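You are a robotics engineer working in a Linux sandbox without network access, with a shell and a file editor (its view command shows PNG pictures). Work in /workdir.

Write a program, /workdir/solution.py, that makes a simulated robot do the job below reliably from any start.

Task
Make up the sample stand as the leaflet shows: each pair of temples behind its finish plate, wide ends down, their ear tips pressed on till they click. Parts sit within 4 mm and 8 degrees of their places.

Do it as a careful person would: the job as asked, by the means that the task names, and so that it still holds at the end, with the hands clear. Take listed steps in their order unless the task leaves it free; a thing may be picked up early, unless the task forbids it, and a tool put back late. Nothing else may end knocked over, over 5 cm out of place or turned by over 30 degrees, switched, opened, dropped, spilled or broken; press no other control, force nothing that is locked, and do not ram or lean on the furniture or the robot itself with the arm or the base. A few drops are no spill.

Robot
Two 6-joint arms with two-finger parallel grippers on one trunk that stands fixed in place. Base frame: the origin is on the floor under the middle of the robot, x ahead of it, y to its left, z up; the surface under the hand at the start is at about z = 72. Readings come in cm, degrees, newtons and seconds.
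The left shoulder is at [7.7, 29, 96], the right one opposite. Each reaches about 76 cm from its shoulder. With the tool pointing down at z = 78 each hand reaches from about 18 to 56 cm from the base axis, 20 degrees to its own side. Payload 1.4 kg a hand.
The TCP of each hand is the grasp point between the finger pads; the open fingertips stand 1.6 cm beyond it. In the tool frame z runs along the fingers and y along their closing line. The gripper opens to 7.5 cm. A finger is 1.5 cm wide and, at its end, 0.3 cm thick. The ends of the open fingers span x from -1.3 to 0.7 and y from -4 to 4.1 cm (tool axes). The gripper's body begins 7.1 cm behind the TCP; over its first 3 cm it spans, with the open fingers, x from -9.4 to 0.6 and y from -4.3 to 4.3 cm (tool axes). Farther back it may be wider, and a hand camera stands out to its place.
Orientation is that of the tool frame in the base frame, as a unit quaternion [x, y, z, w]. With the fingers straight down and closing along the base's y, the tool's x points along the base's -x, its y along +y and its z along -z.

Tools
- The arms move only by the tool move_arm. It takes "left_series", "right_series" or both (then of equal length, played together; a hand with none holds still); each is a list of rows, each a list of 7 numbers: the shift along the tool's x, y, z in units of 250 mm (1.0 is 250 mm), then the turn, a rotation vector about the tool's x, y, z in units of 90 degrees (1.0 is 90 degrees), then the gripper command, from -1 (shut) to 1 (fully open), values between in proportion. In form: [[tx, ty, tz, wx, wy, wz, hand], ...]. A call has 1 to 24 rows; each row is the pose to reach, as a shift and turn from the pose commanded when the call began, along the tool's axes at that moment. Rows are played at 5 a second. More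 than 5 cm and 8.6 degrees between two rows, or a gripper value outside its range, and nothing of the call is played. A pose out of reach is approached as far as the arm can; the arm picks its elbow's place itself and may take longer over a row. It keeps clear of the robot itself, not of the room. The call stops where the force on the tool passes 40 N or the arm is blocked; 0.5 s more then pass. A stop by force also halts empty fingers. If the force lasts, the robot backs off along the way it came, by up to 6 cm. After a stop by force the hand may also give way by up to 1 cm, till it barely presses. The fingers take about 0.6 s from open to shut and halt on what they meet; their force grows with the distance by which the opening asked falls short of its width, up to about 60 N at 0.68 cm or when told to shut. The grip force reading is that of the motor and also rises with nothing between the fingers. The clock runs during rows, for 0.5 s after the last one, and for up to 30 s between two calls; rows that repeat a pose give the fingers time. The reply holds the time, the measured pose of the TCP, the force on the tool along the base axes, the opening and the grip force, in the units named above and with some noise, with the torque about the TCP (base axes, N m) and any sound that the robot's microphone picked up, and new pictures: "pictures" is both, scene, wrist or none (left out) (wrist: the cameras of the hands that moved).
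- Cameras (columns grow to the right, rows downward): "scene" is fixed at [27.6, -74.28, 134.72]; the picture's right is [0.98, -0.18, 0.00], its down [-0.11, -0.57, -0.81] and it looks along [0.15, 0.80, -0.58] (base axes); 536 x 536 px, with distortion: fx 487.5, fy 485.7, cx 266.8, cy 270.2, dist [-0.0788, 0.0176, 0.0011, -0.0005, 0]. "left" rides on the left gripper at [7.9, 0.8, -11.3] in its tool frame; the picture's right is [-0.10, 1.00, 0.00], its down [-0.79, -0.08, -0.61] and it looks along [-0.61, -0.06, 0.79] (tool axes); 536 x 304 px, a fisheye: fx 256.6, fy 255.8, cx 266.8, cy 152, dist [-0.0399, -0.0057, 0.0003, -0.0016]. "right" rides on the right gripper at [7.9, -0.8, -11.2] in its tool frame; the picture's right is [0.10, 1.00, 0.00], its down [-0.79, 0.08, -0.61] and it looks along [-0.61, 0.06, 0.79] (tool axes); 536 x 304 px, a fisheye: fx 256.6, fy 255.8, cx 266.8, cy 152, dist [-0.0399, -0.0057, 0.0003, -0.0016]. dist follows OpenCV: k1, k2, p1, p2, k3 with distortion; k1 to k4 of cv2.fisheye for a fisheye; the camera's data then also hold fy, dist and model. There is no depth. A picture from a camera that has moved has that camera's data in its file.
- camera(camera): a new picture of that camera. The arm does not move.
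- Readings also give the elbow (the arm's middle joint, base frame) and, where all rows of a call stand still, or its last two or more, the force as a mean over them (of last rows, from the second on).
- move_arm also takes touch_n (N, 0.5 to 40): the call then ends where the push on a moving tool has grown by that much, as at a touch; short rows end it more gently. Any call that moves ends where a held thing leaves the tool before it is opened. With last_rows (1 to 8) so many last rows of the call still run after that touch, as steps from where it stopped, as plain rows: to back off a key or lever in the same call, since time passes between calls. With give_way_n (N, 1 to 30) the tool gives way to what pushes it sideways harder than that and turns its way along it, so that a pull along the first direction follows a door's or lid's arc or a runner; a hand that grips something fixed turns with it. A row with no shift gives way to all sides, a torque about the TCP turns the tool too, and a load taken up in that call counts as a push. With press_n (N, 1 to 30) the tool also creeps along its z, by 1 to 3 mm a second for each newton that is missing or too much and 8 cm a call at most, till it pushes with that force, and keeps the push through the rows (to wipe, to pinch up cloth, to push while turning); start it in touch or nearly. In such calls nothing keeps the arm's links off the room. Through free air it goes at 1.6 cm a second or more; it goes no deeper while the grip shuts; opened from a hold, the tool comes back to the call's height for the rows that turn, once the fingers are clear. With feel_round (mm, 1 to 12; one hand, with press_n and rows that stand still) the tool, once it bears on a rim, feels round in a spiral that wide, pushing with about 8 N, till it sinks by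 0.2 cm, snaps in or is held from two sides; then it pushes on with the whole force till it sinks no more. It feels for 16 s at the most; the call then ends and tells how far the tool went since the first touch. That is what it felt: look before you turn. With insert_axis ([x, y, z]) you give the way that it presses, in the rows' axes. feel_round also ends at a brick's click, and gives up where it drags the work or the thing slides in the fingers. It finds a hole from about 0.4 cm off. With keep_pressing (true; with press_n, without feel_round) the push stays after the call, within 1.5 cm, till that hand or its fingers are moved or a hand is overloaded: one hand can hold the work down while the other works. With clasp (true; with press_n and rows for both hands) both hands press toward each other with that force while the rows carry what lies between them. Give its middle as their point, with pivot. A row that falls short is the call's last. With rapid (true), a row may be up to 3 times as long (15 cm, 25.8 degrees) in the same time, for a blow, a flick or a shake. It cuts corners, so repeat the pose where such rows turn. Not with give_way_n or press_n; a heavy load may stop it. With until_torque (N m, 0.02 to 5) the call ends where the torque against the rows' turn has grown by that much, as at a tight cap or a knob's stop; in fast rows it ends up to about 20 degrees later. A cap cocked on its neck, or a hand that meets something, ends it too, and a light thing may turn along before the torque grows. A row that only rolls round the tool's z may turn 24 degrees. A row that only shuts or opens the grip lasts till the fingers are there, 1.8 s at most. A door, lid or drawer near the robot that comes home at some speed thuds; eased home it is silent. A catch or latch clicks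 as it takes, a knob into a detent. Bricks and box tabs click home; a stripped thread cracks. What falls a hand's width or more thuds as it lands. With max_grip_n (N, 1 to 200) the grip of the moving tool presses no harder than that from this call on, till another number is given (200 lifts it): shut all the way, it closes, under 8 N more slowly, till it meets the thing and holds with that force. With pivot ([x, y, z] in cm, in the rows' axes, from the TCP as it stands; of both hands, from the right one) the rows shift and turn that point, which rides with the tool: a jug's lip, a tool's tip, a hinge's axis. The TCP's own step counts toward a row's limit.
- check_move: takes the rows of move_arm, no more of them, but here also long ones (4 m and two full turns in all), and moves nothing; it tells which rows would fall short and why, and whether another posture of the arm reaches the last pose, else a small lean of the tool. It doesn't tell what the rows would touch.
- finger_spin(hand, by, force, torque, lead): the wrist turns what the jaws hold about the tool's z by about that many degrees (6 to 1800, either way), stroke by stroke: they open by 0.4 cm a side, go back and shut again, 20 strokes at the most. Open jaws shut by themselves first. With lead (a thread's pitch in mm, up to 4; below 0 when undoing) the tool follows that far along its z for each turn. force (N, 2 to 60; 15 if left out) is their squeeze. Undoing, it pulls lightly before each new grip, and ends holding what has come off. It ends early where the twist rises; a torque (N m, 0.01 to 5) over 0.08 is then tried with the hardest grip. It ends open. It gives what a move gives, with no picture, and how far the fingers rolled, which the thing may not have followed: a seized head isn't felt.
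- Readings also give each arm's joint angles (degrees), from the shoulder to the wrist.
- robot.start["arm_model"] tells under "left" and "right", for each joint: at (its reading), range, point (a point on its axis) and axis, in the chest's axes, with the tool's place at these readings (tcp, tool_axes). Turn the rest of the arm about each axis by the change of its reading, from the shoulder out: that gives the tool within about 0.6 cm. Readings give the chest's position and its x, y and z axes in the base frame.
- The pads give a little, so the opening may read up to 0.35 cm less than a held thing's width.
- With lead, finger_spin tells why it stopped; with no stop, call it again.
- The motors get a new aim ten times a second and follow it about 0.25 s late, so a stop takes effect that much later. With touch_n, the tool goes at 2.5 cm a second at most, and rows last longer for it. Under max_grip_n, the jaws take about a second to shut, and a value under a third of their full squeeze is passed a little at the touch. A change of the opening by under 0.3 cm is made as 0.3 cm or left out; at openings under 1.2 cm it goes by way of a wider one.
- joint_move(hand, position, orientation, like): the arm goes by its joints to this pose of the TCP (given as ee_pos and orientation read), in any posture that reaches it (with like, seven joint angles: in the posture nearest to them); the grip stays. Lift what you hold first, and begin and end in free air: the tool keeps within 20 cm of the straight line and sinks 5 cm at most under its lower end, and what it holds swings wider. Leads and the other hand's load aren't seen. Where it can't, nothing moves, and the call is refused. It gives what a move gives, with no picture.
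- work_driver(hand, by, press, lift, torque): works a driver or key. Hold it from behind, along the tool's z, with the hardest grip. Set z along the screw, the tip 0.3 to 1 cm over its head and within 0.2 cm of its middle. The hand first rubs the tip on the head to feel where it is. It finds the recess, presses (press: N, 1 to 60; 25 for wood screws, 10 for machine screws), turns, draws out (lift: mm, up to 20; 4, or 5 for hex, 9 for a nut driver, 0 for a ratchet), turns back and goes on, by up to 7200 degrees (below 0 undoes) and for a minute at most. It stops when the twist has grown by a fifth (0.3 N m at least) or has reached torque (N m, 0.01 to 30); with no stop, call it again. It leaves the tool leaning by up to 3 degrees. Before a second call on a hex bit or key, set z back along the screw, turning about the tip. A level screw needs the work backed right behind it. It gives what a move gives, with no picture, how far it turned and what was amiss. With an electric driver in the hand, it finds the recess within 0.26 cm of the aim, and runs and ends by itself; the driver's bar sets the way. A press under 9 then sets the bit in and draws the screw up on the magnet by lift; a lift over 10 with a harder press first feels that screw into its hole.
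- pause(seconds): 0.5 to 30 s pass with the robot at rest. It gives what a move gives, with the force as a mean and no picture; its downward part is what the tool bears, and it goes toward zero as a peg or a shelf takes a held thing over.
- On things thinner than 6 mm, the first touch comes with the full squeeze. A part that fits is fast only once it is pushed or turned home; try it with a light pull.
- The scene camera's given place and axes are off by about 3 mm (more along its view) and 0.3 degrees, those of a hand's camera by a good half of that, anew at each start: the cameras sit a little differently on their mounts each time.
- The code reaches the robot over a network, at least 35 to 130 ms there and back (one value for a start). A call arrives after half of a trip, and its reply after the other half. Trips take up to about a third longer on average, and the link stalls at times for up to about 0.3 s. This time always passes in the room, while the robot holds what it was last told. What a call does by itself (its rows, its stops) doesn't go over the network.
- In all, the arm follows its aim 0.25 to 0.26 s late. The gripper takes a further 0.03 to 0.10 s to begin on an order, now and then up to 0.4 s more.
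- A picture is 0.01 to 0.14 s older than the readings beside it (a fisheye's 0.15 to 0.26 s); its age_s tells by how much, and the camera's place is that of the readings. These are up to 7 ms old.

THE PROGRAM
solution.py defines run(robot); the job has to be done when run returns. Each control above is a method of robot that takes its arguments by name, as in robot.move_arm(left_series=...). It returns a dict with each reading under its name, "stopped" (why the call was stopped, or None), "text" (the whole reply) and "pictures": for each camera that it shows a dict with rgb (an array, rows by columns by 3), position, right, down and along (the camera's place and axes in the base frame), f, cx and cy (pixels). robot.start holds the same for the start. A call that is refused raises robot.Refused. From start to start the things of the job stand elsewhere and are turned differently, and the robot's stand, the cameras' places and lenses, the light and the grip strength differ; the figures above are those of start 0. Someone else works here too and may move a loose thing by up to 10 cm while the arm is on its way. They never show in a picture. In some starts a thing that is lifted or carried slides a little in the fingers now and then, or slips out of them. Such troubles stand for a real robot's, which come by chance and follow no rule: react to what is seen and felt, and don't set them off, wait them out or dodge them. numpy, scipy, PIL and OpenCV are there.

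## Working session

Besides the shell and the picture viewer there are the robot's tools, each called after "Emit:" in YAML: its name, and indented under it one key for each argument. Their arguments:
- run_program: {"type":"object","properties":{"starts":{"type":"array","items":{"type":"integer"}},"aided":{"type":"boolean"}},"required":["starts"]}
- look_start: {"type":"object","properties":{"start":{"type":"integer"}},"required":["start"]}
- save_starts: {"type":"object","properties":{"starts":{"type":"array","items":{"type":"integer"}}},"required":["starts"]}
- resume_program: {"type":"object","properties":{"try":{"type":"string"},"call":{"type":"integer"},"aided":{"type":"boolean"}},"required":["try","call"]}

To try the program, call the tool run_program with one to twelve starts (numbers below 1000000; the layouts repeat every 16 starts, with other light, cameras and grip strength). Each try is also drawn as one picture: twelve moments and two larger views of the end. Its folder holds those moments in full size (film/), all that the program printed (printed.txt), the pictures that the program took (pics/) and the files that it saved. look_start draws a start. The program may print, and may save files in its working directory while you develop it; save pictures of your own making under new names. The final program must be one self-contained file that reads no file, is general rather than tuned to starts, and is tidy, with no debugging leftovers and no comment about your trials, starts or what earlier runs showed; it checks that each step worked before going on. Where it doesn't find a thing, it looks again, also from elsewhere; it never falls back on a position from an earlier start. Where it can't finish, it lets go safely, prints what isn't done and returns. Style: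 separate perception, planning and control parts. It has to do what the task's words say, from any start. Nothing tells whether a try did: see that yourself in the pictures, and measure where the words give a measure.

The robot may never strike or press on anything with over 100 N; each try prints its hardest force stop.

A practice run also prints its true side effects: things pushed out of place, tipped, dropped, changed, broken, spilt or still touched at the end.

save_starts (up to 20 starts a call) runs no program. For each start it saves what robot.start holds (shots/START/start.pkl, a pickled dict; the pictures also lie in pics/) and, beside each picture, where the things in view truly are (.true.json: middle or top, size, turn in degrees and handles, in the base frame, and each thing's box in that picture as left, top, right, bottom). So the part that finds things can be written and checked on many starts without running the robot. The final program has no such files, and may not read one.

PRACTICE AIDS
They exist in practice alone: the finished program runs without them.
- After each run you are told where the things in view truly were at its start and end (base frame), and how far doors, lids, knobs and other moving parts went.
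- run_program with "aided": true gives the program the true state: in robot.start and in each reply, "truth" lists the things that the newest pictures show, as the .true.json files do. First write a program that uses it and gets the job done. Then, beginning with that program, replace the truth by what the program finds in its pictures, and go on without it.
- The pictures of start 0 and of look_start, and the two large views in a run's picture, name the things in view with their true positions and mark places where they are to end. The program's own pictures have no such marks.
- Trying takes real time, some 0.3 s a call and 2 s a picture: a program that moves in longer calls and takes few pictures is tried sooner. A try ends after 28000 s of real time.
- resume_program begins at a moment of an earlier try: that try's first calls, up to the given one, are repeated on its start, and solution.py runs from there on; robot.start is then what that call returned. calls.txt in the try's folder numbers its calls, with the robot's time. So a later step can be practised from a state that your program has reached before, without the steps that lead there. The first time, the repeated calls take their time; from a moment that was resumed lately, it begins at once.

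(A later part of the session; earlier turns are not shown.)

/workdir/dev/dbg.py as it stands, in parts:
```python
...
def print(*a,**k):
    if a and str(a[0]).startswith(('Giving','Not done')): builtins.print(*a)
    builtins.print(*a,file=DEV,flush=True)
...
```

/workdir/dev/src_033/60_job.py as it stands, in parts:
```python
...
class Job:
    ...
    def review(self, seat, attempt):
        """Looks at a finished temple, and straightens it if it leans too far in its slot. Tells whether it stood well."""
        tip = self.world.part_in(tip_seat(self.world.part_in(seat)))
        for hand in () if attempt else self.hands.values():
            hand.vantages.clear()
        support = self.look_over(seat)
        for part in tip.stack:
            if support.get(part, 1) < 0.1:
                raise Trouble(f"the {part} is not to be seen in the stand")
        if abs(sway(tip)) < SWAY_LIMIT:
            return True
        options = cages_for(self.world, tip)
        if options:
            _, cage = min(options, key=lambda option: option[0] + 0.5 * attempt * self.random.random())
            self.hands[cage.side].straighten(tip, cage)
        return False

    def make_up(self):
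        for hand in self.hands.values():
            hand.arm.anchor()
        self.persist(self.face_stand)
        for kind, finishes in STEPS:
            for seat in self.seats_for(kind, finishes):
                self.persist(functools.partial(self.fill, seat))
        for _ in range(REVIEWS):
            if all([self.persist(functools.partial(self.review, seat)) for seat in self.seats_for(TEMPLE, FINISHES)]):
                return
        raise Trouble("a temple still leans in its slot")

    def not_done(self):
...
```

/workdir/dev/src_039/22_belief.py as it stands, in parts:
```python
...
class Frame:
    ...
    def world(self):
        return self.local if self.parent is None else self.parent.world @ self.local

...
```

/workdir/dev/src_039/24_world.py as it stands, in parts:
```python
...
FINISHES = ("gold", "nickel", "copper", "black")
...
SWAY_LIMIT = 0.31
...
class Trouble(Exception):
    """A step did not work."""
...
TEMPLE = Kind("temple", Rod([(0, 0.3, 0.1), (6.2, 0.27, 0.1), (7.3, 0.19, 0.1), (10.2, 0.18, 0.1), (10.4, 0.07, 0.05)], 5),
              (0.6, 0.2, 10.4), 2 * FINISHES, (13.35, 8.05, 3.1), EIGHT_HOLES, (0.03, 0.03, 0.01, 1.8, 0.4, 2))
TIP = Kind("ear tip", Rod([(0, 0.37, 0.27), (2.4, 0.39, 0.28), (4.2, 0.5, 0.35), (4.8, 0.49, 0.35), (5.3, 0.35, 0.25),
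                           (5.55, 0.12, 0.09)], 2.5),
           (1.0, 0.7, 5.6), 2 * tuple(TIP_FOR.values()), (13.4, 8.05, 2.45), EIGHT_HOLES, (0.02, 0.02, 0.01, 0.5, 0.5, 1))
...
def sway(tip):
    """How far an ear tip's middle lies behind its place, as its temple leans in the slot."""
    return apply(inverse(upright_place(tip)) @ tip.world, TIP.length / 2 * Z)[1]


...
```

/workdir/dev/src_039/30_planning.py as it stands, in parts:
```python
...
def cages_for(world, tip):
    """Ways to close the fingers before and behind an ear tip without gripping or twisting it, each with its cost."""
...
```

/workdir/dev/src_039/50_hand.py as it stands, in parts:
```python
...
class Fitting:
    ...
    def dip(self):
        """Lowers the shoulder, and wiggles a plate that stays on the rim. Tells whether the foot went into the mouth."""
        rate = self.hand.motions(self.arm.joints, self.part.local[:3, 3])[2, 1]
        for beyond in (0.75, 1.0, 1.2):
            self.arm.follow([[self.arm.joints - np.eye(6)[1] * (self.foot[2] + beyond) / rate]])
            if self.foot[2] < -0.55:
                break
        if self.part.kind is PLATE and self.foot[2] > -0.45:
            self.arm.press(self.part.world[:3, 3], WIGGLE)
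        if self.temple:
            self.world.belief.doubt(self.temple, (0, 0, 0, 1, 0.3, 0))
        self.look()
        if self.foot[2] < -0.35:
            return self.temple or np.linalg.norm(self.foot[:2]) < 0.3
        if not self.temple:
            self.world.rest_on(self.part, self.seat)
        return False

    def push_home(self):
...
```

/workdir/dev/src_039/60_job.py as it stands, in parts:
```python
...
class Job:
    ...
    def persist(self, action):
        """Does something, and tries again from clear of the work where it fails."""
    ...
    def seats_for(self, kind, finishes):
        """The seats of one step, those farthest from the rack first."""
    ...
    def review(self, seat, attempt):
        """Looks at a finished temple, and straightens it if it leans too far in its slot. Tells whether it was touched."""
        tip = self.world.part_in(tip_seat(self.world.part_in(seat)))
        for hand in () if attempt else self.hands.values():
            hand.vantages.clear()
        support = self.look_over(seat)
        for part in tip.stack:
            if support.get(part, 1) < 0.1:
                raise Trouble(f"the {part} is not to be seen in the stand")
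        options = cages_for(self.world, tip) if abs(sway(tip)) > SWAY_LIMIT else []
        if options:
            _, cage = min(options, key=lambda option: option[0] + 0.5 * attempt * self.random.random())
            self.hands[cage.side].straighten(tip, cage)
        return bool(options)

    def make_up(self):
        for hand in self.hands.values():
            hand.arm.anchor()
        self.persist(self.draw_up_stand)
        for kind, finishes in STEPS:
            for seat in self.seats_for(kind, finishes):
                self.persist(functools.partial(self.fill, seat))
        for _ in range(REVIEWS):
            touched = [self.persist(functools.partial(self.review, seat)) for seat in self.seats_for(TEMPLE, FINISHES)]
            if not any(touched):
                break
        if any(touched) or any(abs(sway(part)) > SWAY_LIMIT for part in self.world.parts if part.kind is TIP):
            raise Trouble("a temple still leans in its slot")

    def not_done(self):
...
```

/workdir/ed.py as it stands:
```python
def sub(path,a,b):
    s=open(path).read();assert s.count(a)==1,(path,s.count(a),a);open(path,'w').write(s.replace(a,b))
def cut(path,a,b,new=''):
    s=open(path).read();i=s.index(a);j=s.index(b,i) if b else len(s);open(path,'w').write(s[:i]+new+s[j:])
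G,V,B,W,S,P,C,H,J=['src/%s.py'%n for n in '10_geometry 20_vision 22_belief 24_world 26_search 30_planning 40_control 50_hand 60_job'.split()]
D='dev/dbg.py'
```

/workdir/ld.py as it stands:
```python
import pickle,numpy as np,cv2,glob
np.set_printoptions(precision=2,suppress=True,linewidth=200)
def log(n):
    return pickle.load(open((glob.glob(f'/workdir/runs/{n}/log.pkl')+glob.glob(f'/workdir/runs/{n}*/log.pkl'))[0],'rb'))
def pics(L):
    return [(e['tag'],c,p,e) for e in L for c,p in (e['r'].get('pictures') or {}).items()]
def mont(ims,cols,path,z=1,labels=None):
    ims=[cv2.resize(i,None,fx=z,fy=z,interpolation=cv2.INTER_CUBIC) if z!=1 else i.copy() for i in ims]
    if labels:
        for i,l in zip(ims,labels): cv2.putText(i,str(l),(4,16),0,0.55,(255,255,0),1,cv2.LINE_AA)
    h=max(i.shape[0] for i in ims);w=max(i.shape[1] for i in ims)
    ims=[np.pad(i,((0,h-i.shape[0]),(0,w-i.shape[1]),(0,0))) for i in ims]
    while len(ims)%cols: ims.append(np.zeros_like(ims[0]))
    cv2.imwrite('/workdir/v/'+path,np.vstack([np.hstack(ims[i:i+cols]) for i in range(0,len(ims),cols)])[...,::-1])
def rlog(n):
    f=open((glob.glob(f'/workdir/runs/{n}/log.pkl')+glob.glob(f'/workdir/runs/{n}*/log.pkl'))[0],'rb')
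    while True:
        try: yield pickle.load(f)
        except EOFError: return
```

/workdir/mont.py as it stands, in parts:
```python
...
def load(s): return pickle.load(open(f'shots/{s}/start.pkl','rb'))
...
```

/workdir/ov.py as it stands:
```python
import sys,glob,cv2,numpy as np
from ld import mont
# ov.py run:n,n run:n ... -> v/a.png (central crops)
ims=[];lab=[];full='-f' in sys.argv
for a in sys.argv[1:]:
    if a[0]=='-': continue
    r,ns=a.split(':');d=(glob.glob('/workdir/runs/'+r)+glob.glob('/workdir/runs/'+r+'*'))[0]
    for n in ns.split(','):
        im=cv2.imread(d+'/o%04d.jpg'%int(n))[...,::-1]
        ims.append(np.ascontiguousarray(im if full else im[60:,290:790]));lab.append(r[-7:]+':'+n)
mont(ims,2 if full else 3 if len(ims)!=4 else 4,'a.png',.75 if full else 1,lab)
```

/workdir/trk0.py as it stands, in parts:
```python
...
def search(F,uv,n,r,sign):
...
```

```bash
cd /workdir; python fin.py 039; grep -E "Trying again|DROP|FORCED" runs/039*/dev.txt | cut -c10-170 | uniq -c
```

```text
runs/039_start101
  temple   0,-2,-0/1   0,-1,-0/0   0, 1,-0/2   0,-2,-0/1   0, 1,-0/2   0,-1,-0/1  -1,-1,-0/1  -1,-0,-0/0
     tip   0,-4,0/1   0,-1,0/0   0, 3,0/2   1, 4,0/3  -0, 5,0/3   1, 5,0/3  -0, 5,0/3
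   plate  -0,-1,-0/0  -0,-0,-0/0  -0,-1,-0/0   1, 0,-0/0
runs/039_start102
  temple  -1,-2,-0/1  -1,-2,-0/1  -1, 1,-0/1  -0,-2,-0/1  -1,-1,-0/1  -1,-1,-0/2  -1,-0,-0/0  -1,-1,-0/1
     tip  -1,-3,0/1  -1,-3,0/1  -1, 2,0/1
   plate  -0,-2,-0/0  -1,-0,-0/0  -1,-1,-0/0  -1, 0,-0/0
runs/039_start104
  temple  -0,-2,-0/1  -0,-3,-0/2  -0,-2,-0/1  -0,-2,-0/1  -0,-1,-0/1  -0,-1,-0/1  -1, 1,-0/1  -0, 2,-0/1
     tip  -0,-3,0/1  -0,-4,0/2  -1,-4,0/1  -0,-2,0/1  -1, 4,0/2
   plate  -1,-1,-0/0  -1,-1,-0/0  -1,-1,-0/0   0, 0,-0/0
runs/039_start105
  temple   0,-2,-0/1   0,-2,-0/1  -0, 1,-0/2   0,-1,-0/1   0,-1,-0/1  -0,-1,-0/1  -0,-1,-0/1   0, 0,-0/1
     tip   0,-3,0/1   0,-2,0/1  -0, 3,0/2   0,-2,0/1   0,-2,0/1
   plate   0,-1,-0/0   0,-1,-0/0  -0,-0,-0/0   0,-0,-0/0
runs/039_start108
  temple  -0,-1,-0/1  -0,-1,-0/0  -1, 1,-0/2  -1, 1,-0/2  -1, 1,-0/1  -1,-1,-0/2  -0, 0,-0/0  -0, 1,-0/1
     tip  -0,-2,0/1  -0,-1,0/0  -0,-5,0/3  -1, 3,0/2  -0,-6,0/3
   plate  -1,-1,-0/0   1,-0,-0/0   1,-0,-0/0   0, 0,-0/0
runs/039_start109
  temple  -0,-2,-0/2  -1, 0,-0/2  -0, 1,-0/1  -0,-1,-0/1  -0,-1,-0/1   0, 1,-0/2  -0, 2,-0/1   0, 3,-0/1
     tip  -0,-3,0/2  -0, 2,0/2  -0, 2,0/1
   plate   0,-1,-0/0   0,-1,-0/0   0,-1,-0/0   1, 1,-0/0
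runs/039_start111
  temple   0,-1,-0/1   0,-1,-0/1   0,-1,-0/1   0,-1,-0/2   0,-0,-0/1   0,-1,-0/1   0,-1,-0/1   0,-1,-0/1
     tip   0,-1,0/1   0,-1,0/1   0,-1,0/1
   plate  -0, 0,-0/0  -0, 1,-0/0  -0, 0,-0/0  -0, 1,-0/0
runs/039_start114
  temple  -1,-2,-0/1  -1,-1,-0/1  -0,-2,-0/1  -0,-1,-0/1  -0,-1,-0/0  -1,-1,-0/2   0,-2,-0/2   0,-0,-0/0
     tip  -1,-2,0/1  -1,-2,0/1  -0,-3,0/1  -1,-2,0/1  -0, 5,0/3
   plate  -1, 0,-0/0  -1, 0,-0/0  -1, 0,-0/0  -0,-0,-0/0
runs/039_start119
  temple   0,-0,-0/2  -0,-1,-0/2   0, 1,-0/1   1,-1,-0/1   1,-1,-0/2  -0,-1,-0/2   1, 1,-0/1  -0,-1,-0/1
     tip   1,-2,0/2  -0,-3,0/2   0, 2,0/1  -0,-2,0/1  -0,-3,0/2   1, 4,0/2  -0,-0,0/0
   plate   0, 0,-0/0   0, 0,-0/0   0,-1,-0/8   1,-0,-0/0
runs/039_start122
  temple  -1,-3,-0/2   0,-1,-0/1  -1,-1,-0/1  -1,-1,-0/1   0,-0,-0/1  -1,-1,-0/1  -1,-1,-0/1  -1,-0,-0/1
     tip  -1,-4,0/2   0,-2,0/1  -1,-2,0/1  -0, 4,0/3
   plate   1,-1,-0/0   1,-0,-0/0   1, 0,-0/0   1, 1,-0/0
runs/039_start123
  temple   1, 0,-0/1   0,-1,-0/1   1,-1,-0/1   1,-0,-0/1   0,-1,-0/2   0,-1,-0/1   1,-1,-0/1   1,-2,-0/1
     tip   1,-1,0/1   0,-1,0/1   1,-1,0/1   1, 6,0/3
   plate   1, 1,-0/0   1, 0,-0/0   1, 0,-0/0   1,-0,-0/0
runs/039_start99
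  temple   0, 0,-0/0   0,-2,-0/1   0,-2,-0/1   0,-1,-0/1   0,-2,-0/2   0,-1,-0/2  -0,-1,-0/1   2,-1,-0/3
     tip   0, 0,0/0   1,-3,0/1   0,-3,0/1
   plate   1,-1,-0/0   1,-0,-0/0   1,-0,-0/0   1, 1,-0/0
      5 start101/dev.txt:Trying again: the stand does not follow the fingers
      1 start101/dev.txt:Trying again: the green ear tip went past its temple
      1 start101/dev.txt:Trying again: the green ear tip did not go in
      2 start101/dev.txt:Trying again: the green ear tip went past its temple
      1 start101/dev.txt:Trying again: the red ear tip went past its temple
      1 start101/dev.txt:Trying again: the nickel plate is not to be seen where it should be
      1 start104/dev.txt:Trying again: the green ear tip went past its temple
      1 start104/dev.txt:Trying again: the stand is not where it was
      1 start108/dev.txt:Trying again: the red ear tip did not go in
      1 start109/dev.txt:Trying again: the brown ear tip went past its temple
      2 start109/dev.txt:Trying again: the blue ear tip went past its temple
      1 start111/dev.txt:Trying again: the gold temple did not go in
      1 start111/dev.txt:Trying again: the brown ear tip went past its temple
      1 start111/dev.txt:Trying again: the nickel plate does not go home
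      3 start111/dev.txt:Trying again: the nickel plate did not go in
      1 start114/dev.txt:[218 369s] FORCED RESET
      1 start114/dev.txt:Trying again: forced
      1 start114/dev.txt:[427 726s] FORCED RESET
      1 start114/dev.txt:Trying again: forced
      1 start114/dev.txt:[739 1219s] FORCED RESET
      1 start114/dev.txt:Trying again: forced
      1 start119/dev.txt:Trying again: the stand is not where it was
      1 start119/dev.txt:Trying again: the brown ear tip went past its temple
      1 start123/dev.txt:[245 398s] FORCED RESET
      1 start123/dev.txt:Trying again: forced
      1 start123/dev.txt:[479 800s] FORCED RESET
      1 start123/dev.txt:Trying again: forced
      1 start123/dev.txt:Trying again: the green ear tip went past its temple
      1 start123/dev.txt:[791 1268s] FORCED RESET
      1 start123/dev.txt:Trying again: forced
```

```bash
cd /workdir; for s in 102 114 108 104 119; do echo == $s; grep -E "LEAN|STRAIGHTEN|\] left|Giving" runs/039_start$s/dev.txt | sed 's/^\[[0-9]* [0-9]*s\] //; s/ temple / /; s/ear tip//' | cut -c1-100 | tail -17; done
```

```text
== 102
left [0. 0. 0.] [-1.2 -1.5]/2y0
LEAN copper [5.08] temple [-1.   1.7]/3y0
STRAIGHTEN green  left 0 24 roll 0
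left [0. 0. 0.] [-1.2 -1.2]/1y0
LEAN nickel [-1.97] temple [-0.3 -1.5]/1y0
LEAN nickel [2.76] temple [-1.3  0.8]/1y0 tip [-1.2  1.8]/1y0
LEAN gold [-2.86] temple [-0.6 -2.5]/1y0 tip [-0.7 -3.5]/1y0
LEAN gold [-0.77] temple [-0.6 -2.2]/1y0 tip [-0.7 -3.2]/1y0
LEAN black [-2.2] temple [-0.9 -0.5]/1y0
LEAN black [-1.31] temple [-1.  -0.3]/0y0
LEAN copper [-1.85] temple [-1.2 -1.5]/2y0
LEAN copper [-1.75] temple [-1.2 -1.2]/1y0
LEAN nickel [-1.39] temple [-0.3 -1.5]/1y0
LEAN nickel [1.62] temple [-1.3  0.8]/1y0 tip [-1.2  1.8]/1y0
LEAN gold [-2.69] temple [-0.6 -2.5]/1y0 tip [-0.7 -3.5]/1y0
LEAN gold [-0.58] temple [-0.6 -2.2]/1y0 tip [-0.7 -3.2]/1y0
Giving up: a still leans in its slot
== 114
LEAN copper [-0.49] temple [-0.3 -0.5]/0y0
LEAN copper [5.46] temple [-0.1  1.8]/3y0
STRAIGHTEN green  left 0 36 roll 0
left [0. 0. 0.] [-0.7 -1.1]/2y0
LEAN black [5.76] temple [-0.1  2.5]/3y0
STRAIGHTEN red  left 0 36 roll 7
left [0. 0. 0.] [ 0.1 -1.6]/2y0
LEAN black [0.45] temple [ 0.1 -0.2]/0y0
LEAN gold [-1.06] temple [-0.6 -1.6]/1y0 tip [-0.6 -1.6]/1y0
LEAN gold [-0.97] temple [-0.9 -1.1]/1y0 tip [-1.1 -2.1]/1y0
LEAN nickel [-1.72] temple [-0.1 -1.6]/1y0 tip [-0.3 -2.6]/1y0
LEAN nickel [-2.05] temple [-0.3 -1.2]/1y0
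LEAN copper [-0.66] temple [-0.3 -0.5]/0y0
LEAN copper [-2.82] temple [-0.7 -1.1]/2y0
LEAN black [-2.26] temple [ 0.1 -1.6]/2y0
LEAN black [0.16] temple [ 0.1 -0.2]/0y0
Giving up: a still leans in its slot
== 108
LEAN copper [-2.63] temple [-0.7 -1.4]/2y-1
LEAN copper [2.58] temple [-0.5  1.4]/1y0
LEAN nickel [-5.01] temple [ 0.  -2.2]/3y0 tip [-0.3 -5.2]/3y0
STRAIGHTEN blue  left 0 36 roll 7
left [0. 0. 0.] [-0.7  0.9]/2y0 tip [-0.6  2.9]/2y0
LEAN nickel [2.44] temple [-0.9  0.7]/2y0
LEAN gold [-0.99] temple [-0.2 -0.9]/0y0 tip [-0.2 -0.9]/0y0
LEAN gold [-1.59] temple [-0.3 -1.1]/1y-2 tip [-0.4 -2.1]/1y-2
LEAN black [2.06] temple [-0.1  1.3]/1y0
LEAN black [-0.34] temple [-0.4  0.1]/0y6
LEAN copper [-2.7] temple [-0.7 -1.4]/2y-1
LEAN copper [2.33] temple [-0.5  1.4]/1y0
LEAN nickel [3.] temple [-0.7  0.9]/2y0 tip [-0.6  2.9]/2y0
LEAN nickel [2.68] temple [-0.9  0.7]/2y0
LEAN gold [-0.92] temple [-0.2 -0.9]/0y0 tip [-0.2 -0.9]/0y0
LEAN gold [-1.45] temple [-0.3 -1.1]/1y-2 tip [-0.4 -2.1]/1y-2
Giving up: a still leans in its slot
== 104
LEAN copper [-1.84] temple [-0.2 -1.3]/1y5
LEAN copper [3.74] temple [-0.6  1.7]/2y0
STRAIGHTEN green  left 0 42 roll 21
left [0. 0. 0.] [-0.5 -1.4]/1y0
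LEAN nickel [-2.38] temple [-0.  -1.5]/1y1 tip [-0.3 -2.5]/1y1
LEAN nickel [-2.59] temple [-0.3 -1.6]/1y0
LEAN gold [-2.56] temple [-0.1 -2.7]/2y0 tip [-0.4 -3.7]/2y0
LEAN gold [-1.75] temple [-0.2 -1.8]/1y0 tip [-0.4 -2.8]/1y0
LEAN black [2.2] temple [-0.5  2. ]/1y-2
LEAN black [1.54] temple [-1.  1.]/1y0
LEAN copper [-1.62] temple [-0.2 -1.3]/1y5
LEAN copper [-1.94] temple [-0.5 -1.4]/1y0
LEAN nickel [-2.39] temple [-0.  -1.5]/1y1 tip [-0.3 -2.5]/1y1
LEAN nickel [-2.45] temple [-0.3 -1.6]/1y0
LEAN gold [-2.85] temple [-0.1 -2.7]/2y0 tip [-0.4 -3.7]/2y0
LEAN gold [-1.66] temple [-0.2 -1.8]/1y0 tip [-0.4 -2.8]/1y0
Giving up: a still leans in its slot
== 119
LEAN copper [4.36] temple [0.6 1.8]/2y-2
STRAIGHTEN green  left 0 30 roll 14
left [0. 0. 0.] [-0.2 -1.3]/2y-1
LEAN copper [-2.28] temple [ 0.7 -0.9]/2y-1
LEAN nickel [-2.6] temple [ 0.7 -1. ]/1y-4
LEAN nickel [2.03] temple [0.5 1.3]/1y-4 tip [0.4 2.3]/1y-4
LEAN gold [-2.45] temple [ 0.5 -0.4]/2y2 tip [ 0.6 -2.4]/2y2
LEAN gold [-2.92] temple [-0.4 -0.8]/2y-3 tip [-0.3 -2.8]/2y-3
LEAN black [-1.79] temple [-0.1 -1.5]/1y0
LEAN black [2.36] temple [0.7 0.9]/1y-2
LEAN copper [-3.03] temple [-0.2 -1.3]/2y-1
LEAN copper [-2.88] temple [ 0.7 -0.9]/2y-1
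LEAN nickel [-2.51] temple [ 0.7 -1. ]/1y-4
LEAN nickel [1.94] temple [0.5 1.3]/1y-4 tip [0.4 2.3]/1y-4
LEAN gold [-2.53] temple [ 0.5 -0.4]/2y2 tip [ 0.6 -2.4]/2y2
LEAN gold [-2.99] temple [-0.4 -0.8]/2y-3 tip [-0.3 -2.8]/2y-3
Giving up: a still leans in its slot
```

```bash
cd /workdir; for d in runs/039*; do echo $d $(grep -c STRAIGHTEN $d/dev.txt) $(grep -c LEAN $d/dev.txt) $(grep -m1 LEAN $d/dev.txt | cut -d']' -f1) $(grep STRAIGHTEN $d/dev.txt | sed 's/.*roll //' | tr '\n' ' '); done
```

```text
runs/039_start101 13 40 [1502 2350s -14 -7 -14 -14 7 14 7 -14 -14 14 -14 14 14
runs/039_start102 8 24 [948 1414s 0 0 0 0 0 0 0 0
runs/039_start104 9 24 [1161 1733s 21 -21 21 7 7 7 0 21 21
runs/039_start105 18 40 [1041 1584s 7 0 0 0 0 0 0 0 -7 0 0 0 0 0 7 0 0 0
runs/039_start108 7 24 [1044 1520s -14 14 7 7 7 7 7
runs/039_start109 12 32 [1052 1666s -7 -7 14 14 -14 -14 -14 -7 -7 -14 -14 -7
runs/039_start111 10 24 [2145 2866s 0 0 0 -7 7 7 7 7 0 7
runs/039_start114 6 16 [918 1502s 0 0 0 0 0 7
runs/039_start119 11 32 [1163 1788s 14 14 14 14 14 14 -14 14 14 14 14
runs/039_start122 11 48 [924 1428s 0 7 0 0 0 0 0 0 0 0 0
runs/039_start123 9 24 [1024 1615s 0 0 0 0 0 0 0 0 0
runs/039_start99 12 32 [1024 1517s -7 -7 7 7 7 7 -7 7 7 7 -7 7
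```

```bash
cd /workdir; cat > /tmp/e.py <<'EOF'
from ed import *
sub(J,'''Tells whether it was touched."""''','''Tells whether it stood well."""''')
sub(J,'''        options = cages_for(self.world, tip) if abs(sway(tip)) > SWAY_LIMIT else []
''','''        if abs(sway(tip)) < SWAY_LIMIT:
            return True
        options = cages_for(self.world, tip)
''')
sub(J,'''        return bool(options)
''','''        return False
''')
sub(J,'''            touched = [self.persist(functools.partial(self.review, seat)) for seat in self.seats_for(TEMPLE, FINISHES)]
            if not any(touched):
                break
        if any(touched) or any(abs(sway(part)) > SWAY_LIMIT for part in self.world.parts if part.kind is TIP):
            raise Trouble("a temple still leans in its slot")
''','''            if all([self.persist(functools.partial(self.review, seat)) for seat in self.seats_for(TEMPLE, FINISHES)]):
                return
        raise Trouble("a temple still leans in its slot")
''')
EOF
PYTHONPATH=. python /tmp/e.py; cat > /tmp/a.py <<'EOF'
import pickle,sys
f=open('runs/039_start119/log.pkl','rb');n=0;last=None
while True:
    try: e=pickle.load(f)
    except Exception: break
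    n+=1
    T=e.get('r',{}).get('truth') if isinstance(e.get('r'),dict) else None
    for t in T or []:
        if t['name']=='copper finish plate':
            v=(t['centre'],t['yaw'],t['tilt'])
            if v!=last: print(n,v,len(T))
            last=v
EOF
python /tmp/a.py | tail -8; cat sh.sh; ./sh.sh 039_start119 "PLACE copper plate" 22
```

```text
2516 ([53.3, 12.8, 76.8], -93.0, 3) 16
2517 ([53.4, 12.9, 76.9], -93.0, 4) 16
2518 ([53.3, 12.8, 76.8], -93.0, 4) 16
2528 ([53.2, 12.7, 76.1], -93.0, 3) 16
2529 ([53.2, 12.7, 75.9], -93.0, 3) 16
2530 ([53.2, 12.8, 75.7], -93.0, 3) 16
2539 ([53.2, 12.8, 75.6], -94.0, 7) 16
2548 ([53.2, 12.8, 75.6], -93.0, 8) 16
#!/bin/bash
# sh.sh RUN PATTERN AFTER [BEFORE]: compact dev.txt
grep -m1 -B${4:-0} -A$3 "$2" runs/$1*/dev.txt | cut -c1-220 | sed -E 's/ (sta|tem|ear|pla) [0-9]+,[0-9]+\/[0-9]+//g; s/\| mv \[[^]]*\]//'
[1043 1631s] PLACE copper plate stand [ 3.6 -2.6  2. ] copper
  1050 l  72/43 89/24 88/24 T-e [-2.4 -1.8 -0.3] tilt 1(1) z 75.7
  1050 r  79/50 76/9 59/4 T-e [ 0.6 -0.3 -0.8] tilt 1(1) z 75.7
  1055 l  68/43 89/24 90/24 T-e [ 0.2  0.2 -0.7] tilt 0(2) z 75.3
  1055 r  78/50 75/10 81/10 T-e [ 0.6 -0.1 -0.5] tilt 0(3) z 75.3
  1061 l  65/43 90/24 89/24 T-e [ 0.5 -0.3 -1.6] tilt 3(2) z 75.2
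  1061 r  80/50 74/10 82/10 T-e [ 0.1 -0.4 -0.9] tilt 3(3) z 75.2
  1065 l  67/42 89/24 90/24 T-e [ 0.4 -0.2 -1.4] tilt 3(3) z 75.2
  1065 r  80/50 74/10 83/10 T-e [ 0.  -0.3 -0.8] tilt 3(3) z 75.2
  1067 l  68/42 88/24 90/24 T-e [-0.1 -0.5 -1.2] tilt 3(4) z 75.2
  1067 r  80/50 75/10 83/10 T-e [-0.1 -0.3 -0.8] tilt 3(4) z 75.2
  1071 l  69/42 89/24 90/24 T-e [ 0.8 -0.4 -1.5] tilt 3(4) z 75.2
  1071 r  80/50 74/10 80/10 T-e [ 0.7 -0.4 -0.8] tilt 3(4) z 75.2
  1073 l  66/42 89/24 90/24 T-e [ 0.7 -0.6 -1.4] tilt 3(4) z 75.2
  1073 r  82/50 74/10 79/10 T-e [ 0.6 -0.3 -0.8] tilt 3(4) z 75.2
  1075 l  67/42 90/24 89/24 T-e [ 0.7 -0.5 -1.2] tilt 3(4) z 75.2
  1075 r  81/50 74/10 79/10 T-e [ 0.6 -0.3 -0.8] tilt 3(4) z 75.2
  1083 l  60/42 90/24 90/24 T-e [ 0.4  0.3 -1. ] tilt 4(4) z 75.1
  1083 r  81/50 76/10 83/10 T-e [ 0.2  0.1 -0.4] tilt 4(4) z 75.1
  1087 l  64/42 89/24 90/24 T-e [ 0.9 -0.6 -0.6] tilt 3(4) z 75.0
  1087 r  76/68 75/10 83/10 T-e [ 0.5 -0.8 -0.3] tilt 3(4) z 75.0
  1095 l  64/42 90/24 88/24 T-e [ 0.9 -0.6 -0.8] tilt 4(4) z 75.1
  1095 r  77/68 76/10 82/10 T-e [ 0.3 -0.4  0. ] tilt 4(4) z 75.1
```

```bash
cd /workdir; ./sh.sh 039_start119 "PLACE copper plate" 48 | tail -25; grep -B3 "PLACE copper plate" runs/039_start119/dev.txt | cut -c1-150; grep "PICK copper plate" runs/039_start119/dev.txt; cat t50.py; cat > /tmp/a.py <<'EOF'
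import pickle,sys,glob
for d in sorted(glob.glob('runs/03[239]_*')):
    f=open(d+'/log.pkl','rb');last={}
    while True:
        try: e=pickle.load(f)
        except Exception: break
        T=e.get('r',{}).get('truth') if isinstance(e.get('r'),dict) else None
        for t in T or []:
            if 'finish plate' in t['name']: last[t['name'][:2]]=(t['centre'][2],t['tilt'])
    print(d[5:],[v for v in last.values() if v[1]>0],end='; ')
EOF
python /tmp/a.py
```

```text
   q [ 51.  69.  61.   0. 133.  30.]
  1100 l  55/15 89/24 87/24 T-e [ 0.1 -0.1  0.5] tilt 3(4) z 74.0
  1100 r  81/28 76/14 86/14 T-e [-0.1 -0.6  0.2] tilt 3(5) z 74.0
   dip True foot [ 0.02 -0.16 -0.72]
  1103 l  49/14 89/24 87/24 T-e [ 0.5  0.6 -0.6] tilt 7(0) z 74.0
  1103 r  84/26 81/13 84/13 T-e [ 0.4  0.6 -0.4] tilt 7(1) z 74.0
   home foot [ 0.03 -0.18 -0.76]
  1106 r  72/34 T-e [ 0.5 -0.8  0.1] tilt 8(0) z 74.0
[1106 1707s] placed [ 0.26 -0.19  0.57] cpu 234
[1106 1707s] PICK black plate right hand, yaw 90, pitch 48, depth 1.15
  1110 r  48/64 48/64 T-e [-1.7  1.3  0.2] tilt 0(3) z 73.2
  1115 r  51/53 51/53 T-e [1.6 1.4 0.4] tilt 0(3) z 73.2
  1117 r  62/52 62/52 T-e [4.  0.1 0.7] tilt 0(3) z 73.2
  1119 r  70/52 T-e [ 5.9 -0.2  0.9] tilt 0(3) z 73.2
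  1122 r  81/66 T-e [7.1 0.2 0.8] tilt 1(0) z 75.7
[1122 1733s] picked w 3.89 off [-0.04 -0.01 -0.09] [ 0.1   2.76 -0.02]
[1122 1733s] PLACE black plate stand [10.8 -2.6  2. ] black
  1127 l  66/43 70/24 71/24 T-e [ 0.2  0.8 -1.2] tilt 2(2) z 76.0
  1127 r  63/66 57/13 58/13 T-e [ 0.2  0.6 -0.1] tilt 2(3) z 76.0
  1130 l  55/42 71/24 70/24 T-e [ 2.8  1.5 -1.5] tilt 1(0) z 75.1
  1130 r  64/65 63/16 73/16 T-e [0.2 0.1 0.4] tilt 1(1) z 75.1
  1138 l  49/42 70/24 70/24 T-e [0.7 0.1 0.1] tilt 1(1) z 75.1
  1138 r  67/64 64/15 78/15 T-e [0.3 0.1 0.6] tilt 1(1) z 75.1
  1144 l  49/41 72/24 70/24 T-e [ 0.5  1.2 -0.1] tilt 1(1) z 75.1
  1144 r  67/64 59/15 78/15 T-e [-0.   1.   0.3] tilt 1(1) z 75.1
  1040 r sta 55,55/30 pla 38,32/142 | mv [-0.1 -0.3  0. ] - T-e [-5.  -2.9  0.4] tilt 0(1) z 73.2
  1043 r sta 21,6/78 pla 63,61/113 | mv [-0.3 -0.2 -0.1] 93/30 T-e [-7.5 -1.   0.9] tilt 1(1) z 75.6
[1043 1631s] picked w 3.89 off [ 0.04 -0.06 -0.31] [ 1.34  1.03 -0.52]
[1043 1631s] PLACE copper plate stand [ 3.6 -2.6  2. ] copper
[1026 1607s] PICK copper plate right hand, yaw 90, pitch 60, depth 1.15
"""t50.py run:n,n -> raw pictures with overlays, full"""
from ld import *
import sys,glob
ims=[];lab=[]
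for a in sys.argv[1:]:
    r,ns=a.split(':');ns=[int(x) for x in ns.split(',')];n=-1;d=glob.glob('/workdir/runs/'+r+'*')[0]
    for e in rlog(r):
        if e['call']=='event': continue
        n+=1
        if n in ns:
            for c,p in e['r'].get('pictures',{}).items():
                raw=np.array(p['rgb'])
                if c!='scene': raw=raw[::-1,::-1]
                ims.append(cv2.resize(np.ascontiguousarray(raw),None,fx=2,fy=2,interpolation=cv2.INTER_CUBIC));lab.append('%d%s'%(n,c[0]))
        if n>=max(ns): break
mont(ims,2,'a.png',.75 if len(ims)>1 else 1,lab)
032_start80 []; 032_start81 []; 032_start85 []; 032_start86 []; 032_start87 [(75.6, 4)]; 032_start88 []; 032_start89 []; 032_start90 []; 032_start91 []; 032_start92 []; 032_start93 []; 032_start95 []; 033_start100 []; 033_start103 [(75.6, 3)]; 033_start106 [(75.6, 4)]; 033_start107 []; 033_start110 []; 033_start17 []; 033_start72 []; 033_start80 []; 033_start85 [(75.6, 8), (75.6, 8), (75.6, 8)]; 033_start86 []; 033_start95 [(76.4, 2)]; 033_start98 []; 039_start101 []; 039_start102 []; 039_start104 []; 039_start105 []; 039_start108 []; 039_start109 []; 039_start111 []; 039_start114 []; 039_start119 [(75.6, 8)]; 039_start122 []; 039_start123 []; 039_start99 []; 
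```

```bash
cd /workdir; cat > /tmp/a.py <<'EOF'
import glob,re
for d in sorted(glob.glob('runs/039_*'))+['runs/033_start85','runs/033_start103','runs/033_start106']:
    L=open(d+'/dev.txt').read().split('\n');out=[];g=None;seq=[]
    for l in L:
        m=re.search(r'PICK (\w+) plate (\w)\w+ hand, yaw (\d+), pitch (-?\d+)',l)
        if m: g=m.groups();seq=[]
        if 'PICK' in l and not m: g=None
        if not g: continue
        m=re.search(r'tilt (\d+)\((\d+)\)',l)
        if m: seq.append(m.groups())
        if 'dip True' in l: dip=seq[-1] if seq else '--'
        if 'home foot' in l: home=seq[-1] if seq else '--'
        if '] placed' in l: out.append('%s%s%s/%s %s(%s)>%s(%s)>%s'%(g[0][:2],g[1].upper(),g[2],g[3],*dip,*home,seq[-1][0] if seq else '-'));g=None
    print(d[5:],'  '.join(out))
EOF
python /tmp/a.py; python ov.py 039_start119:1094,1095,1096,1097 2>&1 | tail -2; ls runs/039_start119 | grep -E "o109|o110"
```

```text
039_start101 goR180/56 1(1)>2(0)>0  niR180/52 2(1)>2(0)>0  coR90/44 1(1)>1(1)>0  blR90/40 3(0)>3(0)>0
039_start102 goR90/48 4(2)>2(1)>0  niR90/40 2(3)>1(0)>0  coR90/44 4(1)>3(1)>0  blR90/44 3(1)>2(1)>0
039_start104 goR90/44 1(1)>1(1)>0  niR90/44 2(1)>2(1)>0  coR90/48 1(1)>2(0)>0  blR90/44 2(1)>1(0)>0
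039_start105 goR90/48 1(2)>2(0)>0  goL90/44 2(2)>1(1)>0  niR90/48 1(2)>3(0)>0  coR90/44 1(1)>1(1)>0  blR90/44 2(3)>1(0)>0
039_start108 goR90/48 3(1)>2(1)>0  niR90/40 4(2)>3(1)>0  coR90/44 1(1)>2(1)>0  blR90/44 1(1)>0(1)>0
039_start109 goR90/48 3(2)>1(0)>0  goL90/48 4(1)>3(1)>0  niL90/48 4(1)>3(0)>0  coR90/52 3(1)>3(0)>3  blR90/44 2(0)>2(0)>0
039_start111 goR90/48 6(2)>4(1)>4  niR180/36 2(2)>1(0)>0  coR90/40 1(1)>0(0)>0  blR90/40 2(0)>2(0)>0
039_start114 goR90/40 3(0)>2(1)>0  niR90/40 0(1)>2(0)>0  coR90/40 2(1)>1(1)>0  blR90/40 0(1)>1(1)>0
039_start119 goR90/48 2(1)>2(0)>0  goL90/40 2(1)>2(1)>0  niR90/48 2(0)>2(0)>0  niL90/44 3(1)>3(1)>0  coR90/60 3(5)>7(1)>8  blR90/48 1(1)>1(0)>0
039_start122 goR90/52 1(1)>2(1)>0  niR180/36 3(1)>3(1)>0  coR90/44 1(2)>0(0)>0  blR90/44 1(2)>1(1)>0
039_start123 goR180/20 0(2)>1(1)>0  niR180/16 3(1)>2(0)>0  coR90/44 1(0)>1(0)>0  blR90/44 1(1)>0(0)>0
039_start99 goR90/52 3(3)>2(1)>0  niR90/48 2(0)>2(1)>0  coR90/44 5(1)>4(0)>0  blR90/44 2(2)>0(1)>0
033_start85 goR90/56 2(1)>2(0)>0  goL90/48 0(1)>0(1)>0  niR90/56 2(1)>3(0)>0  coR90/48 2(2)>0(0)>0  blR90/44 1(1)>0(0)>0
033_start103 goR90/48 2(0)>2(0)>4  goL90/52 1(1)>1(1)>0  niR90/56 5(1)>4(0)>4  coR90/44 2(1)>2(0)>0  blR90/44 2(1)>1(1)>0
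033_start106 goR90/44 1(2)>2(1)>0  niR90/44 2(1)>1(0)>0  coR90/44 3(1)>2(0)>0  blR90/44 6(2)>4(0)>5
       ~~~~~~~~~~~~~~~~~~~~~~~~~~~~~~~~~^^^^^^^^^^
TypeError: 'NoneType' object is not subscriptable
o1095.jpg
o1100.jpg
o1103.jpg
o1106.jpg
```

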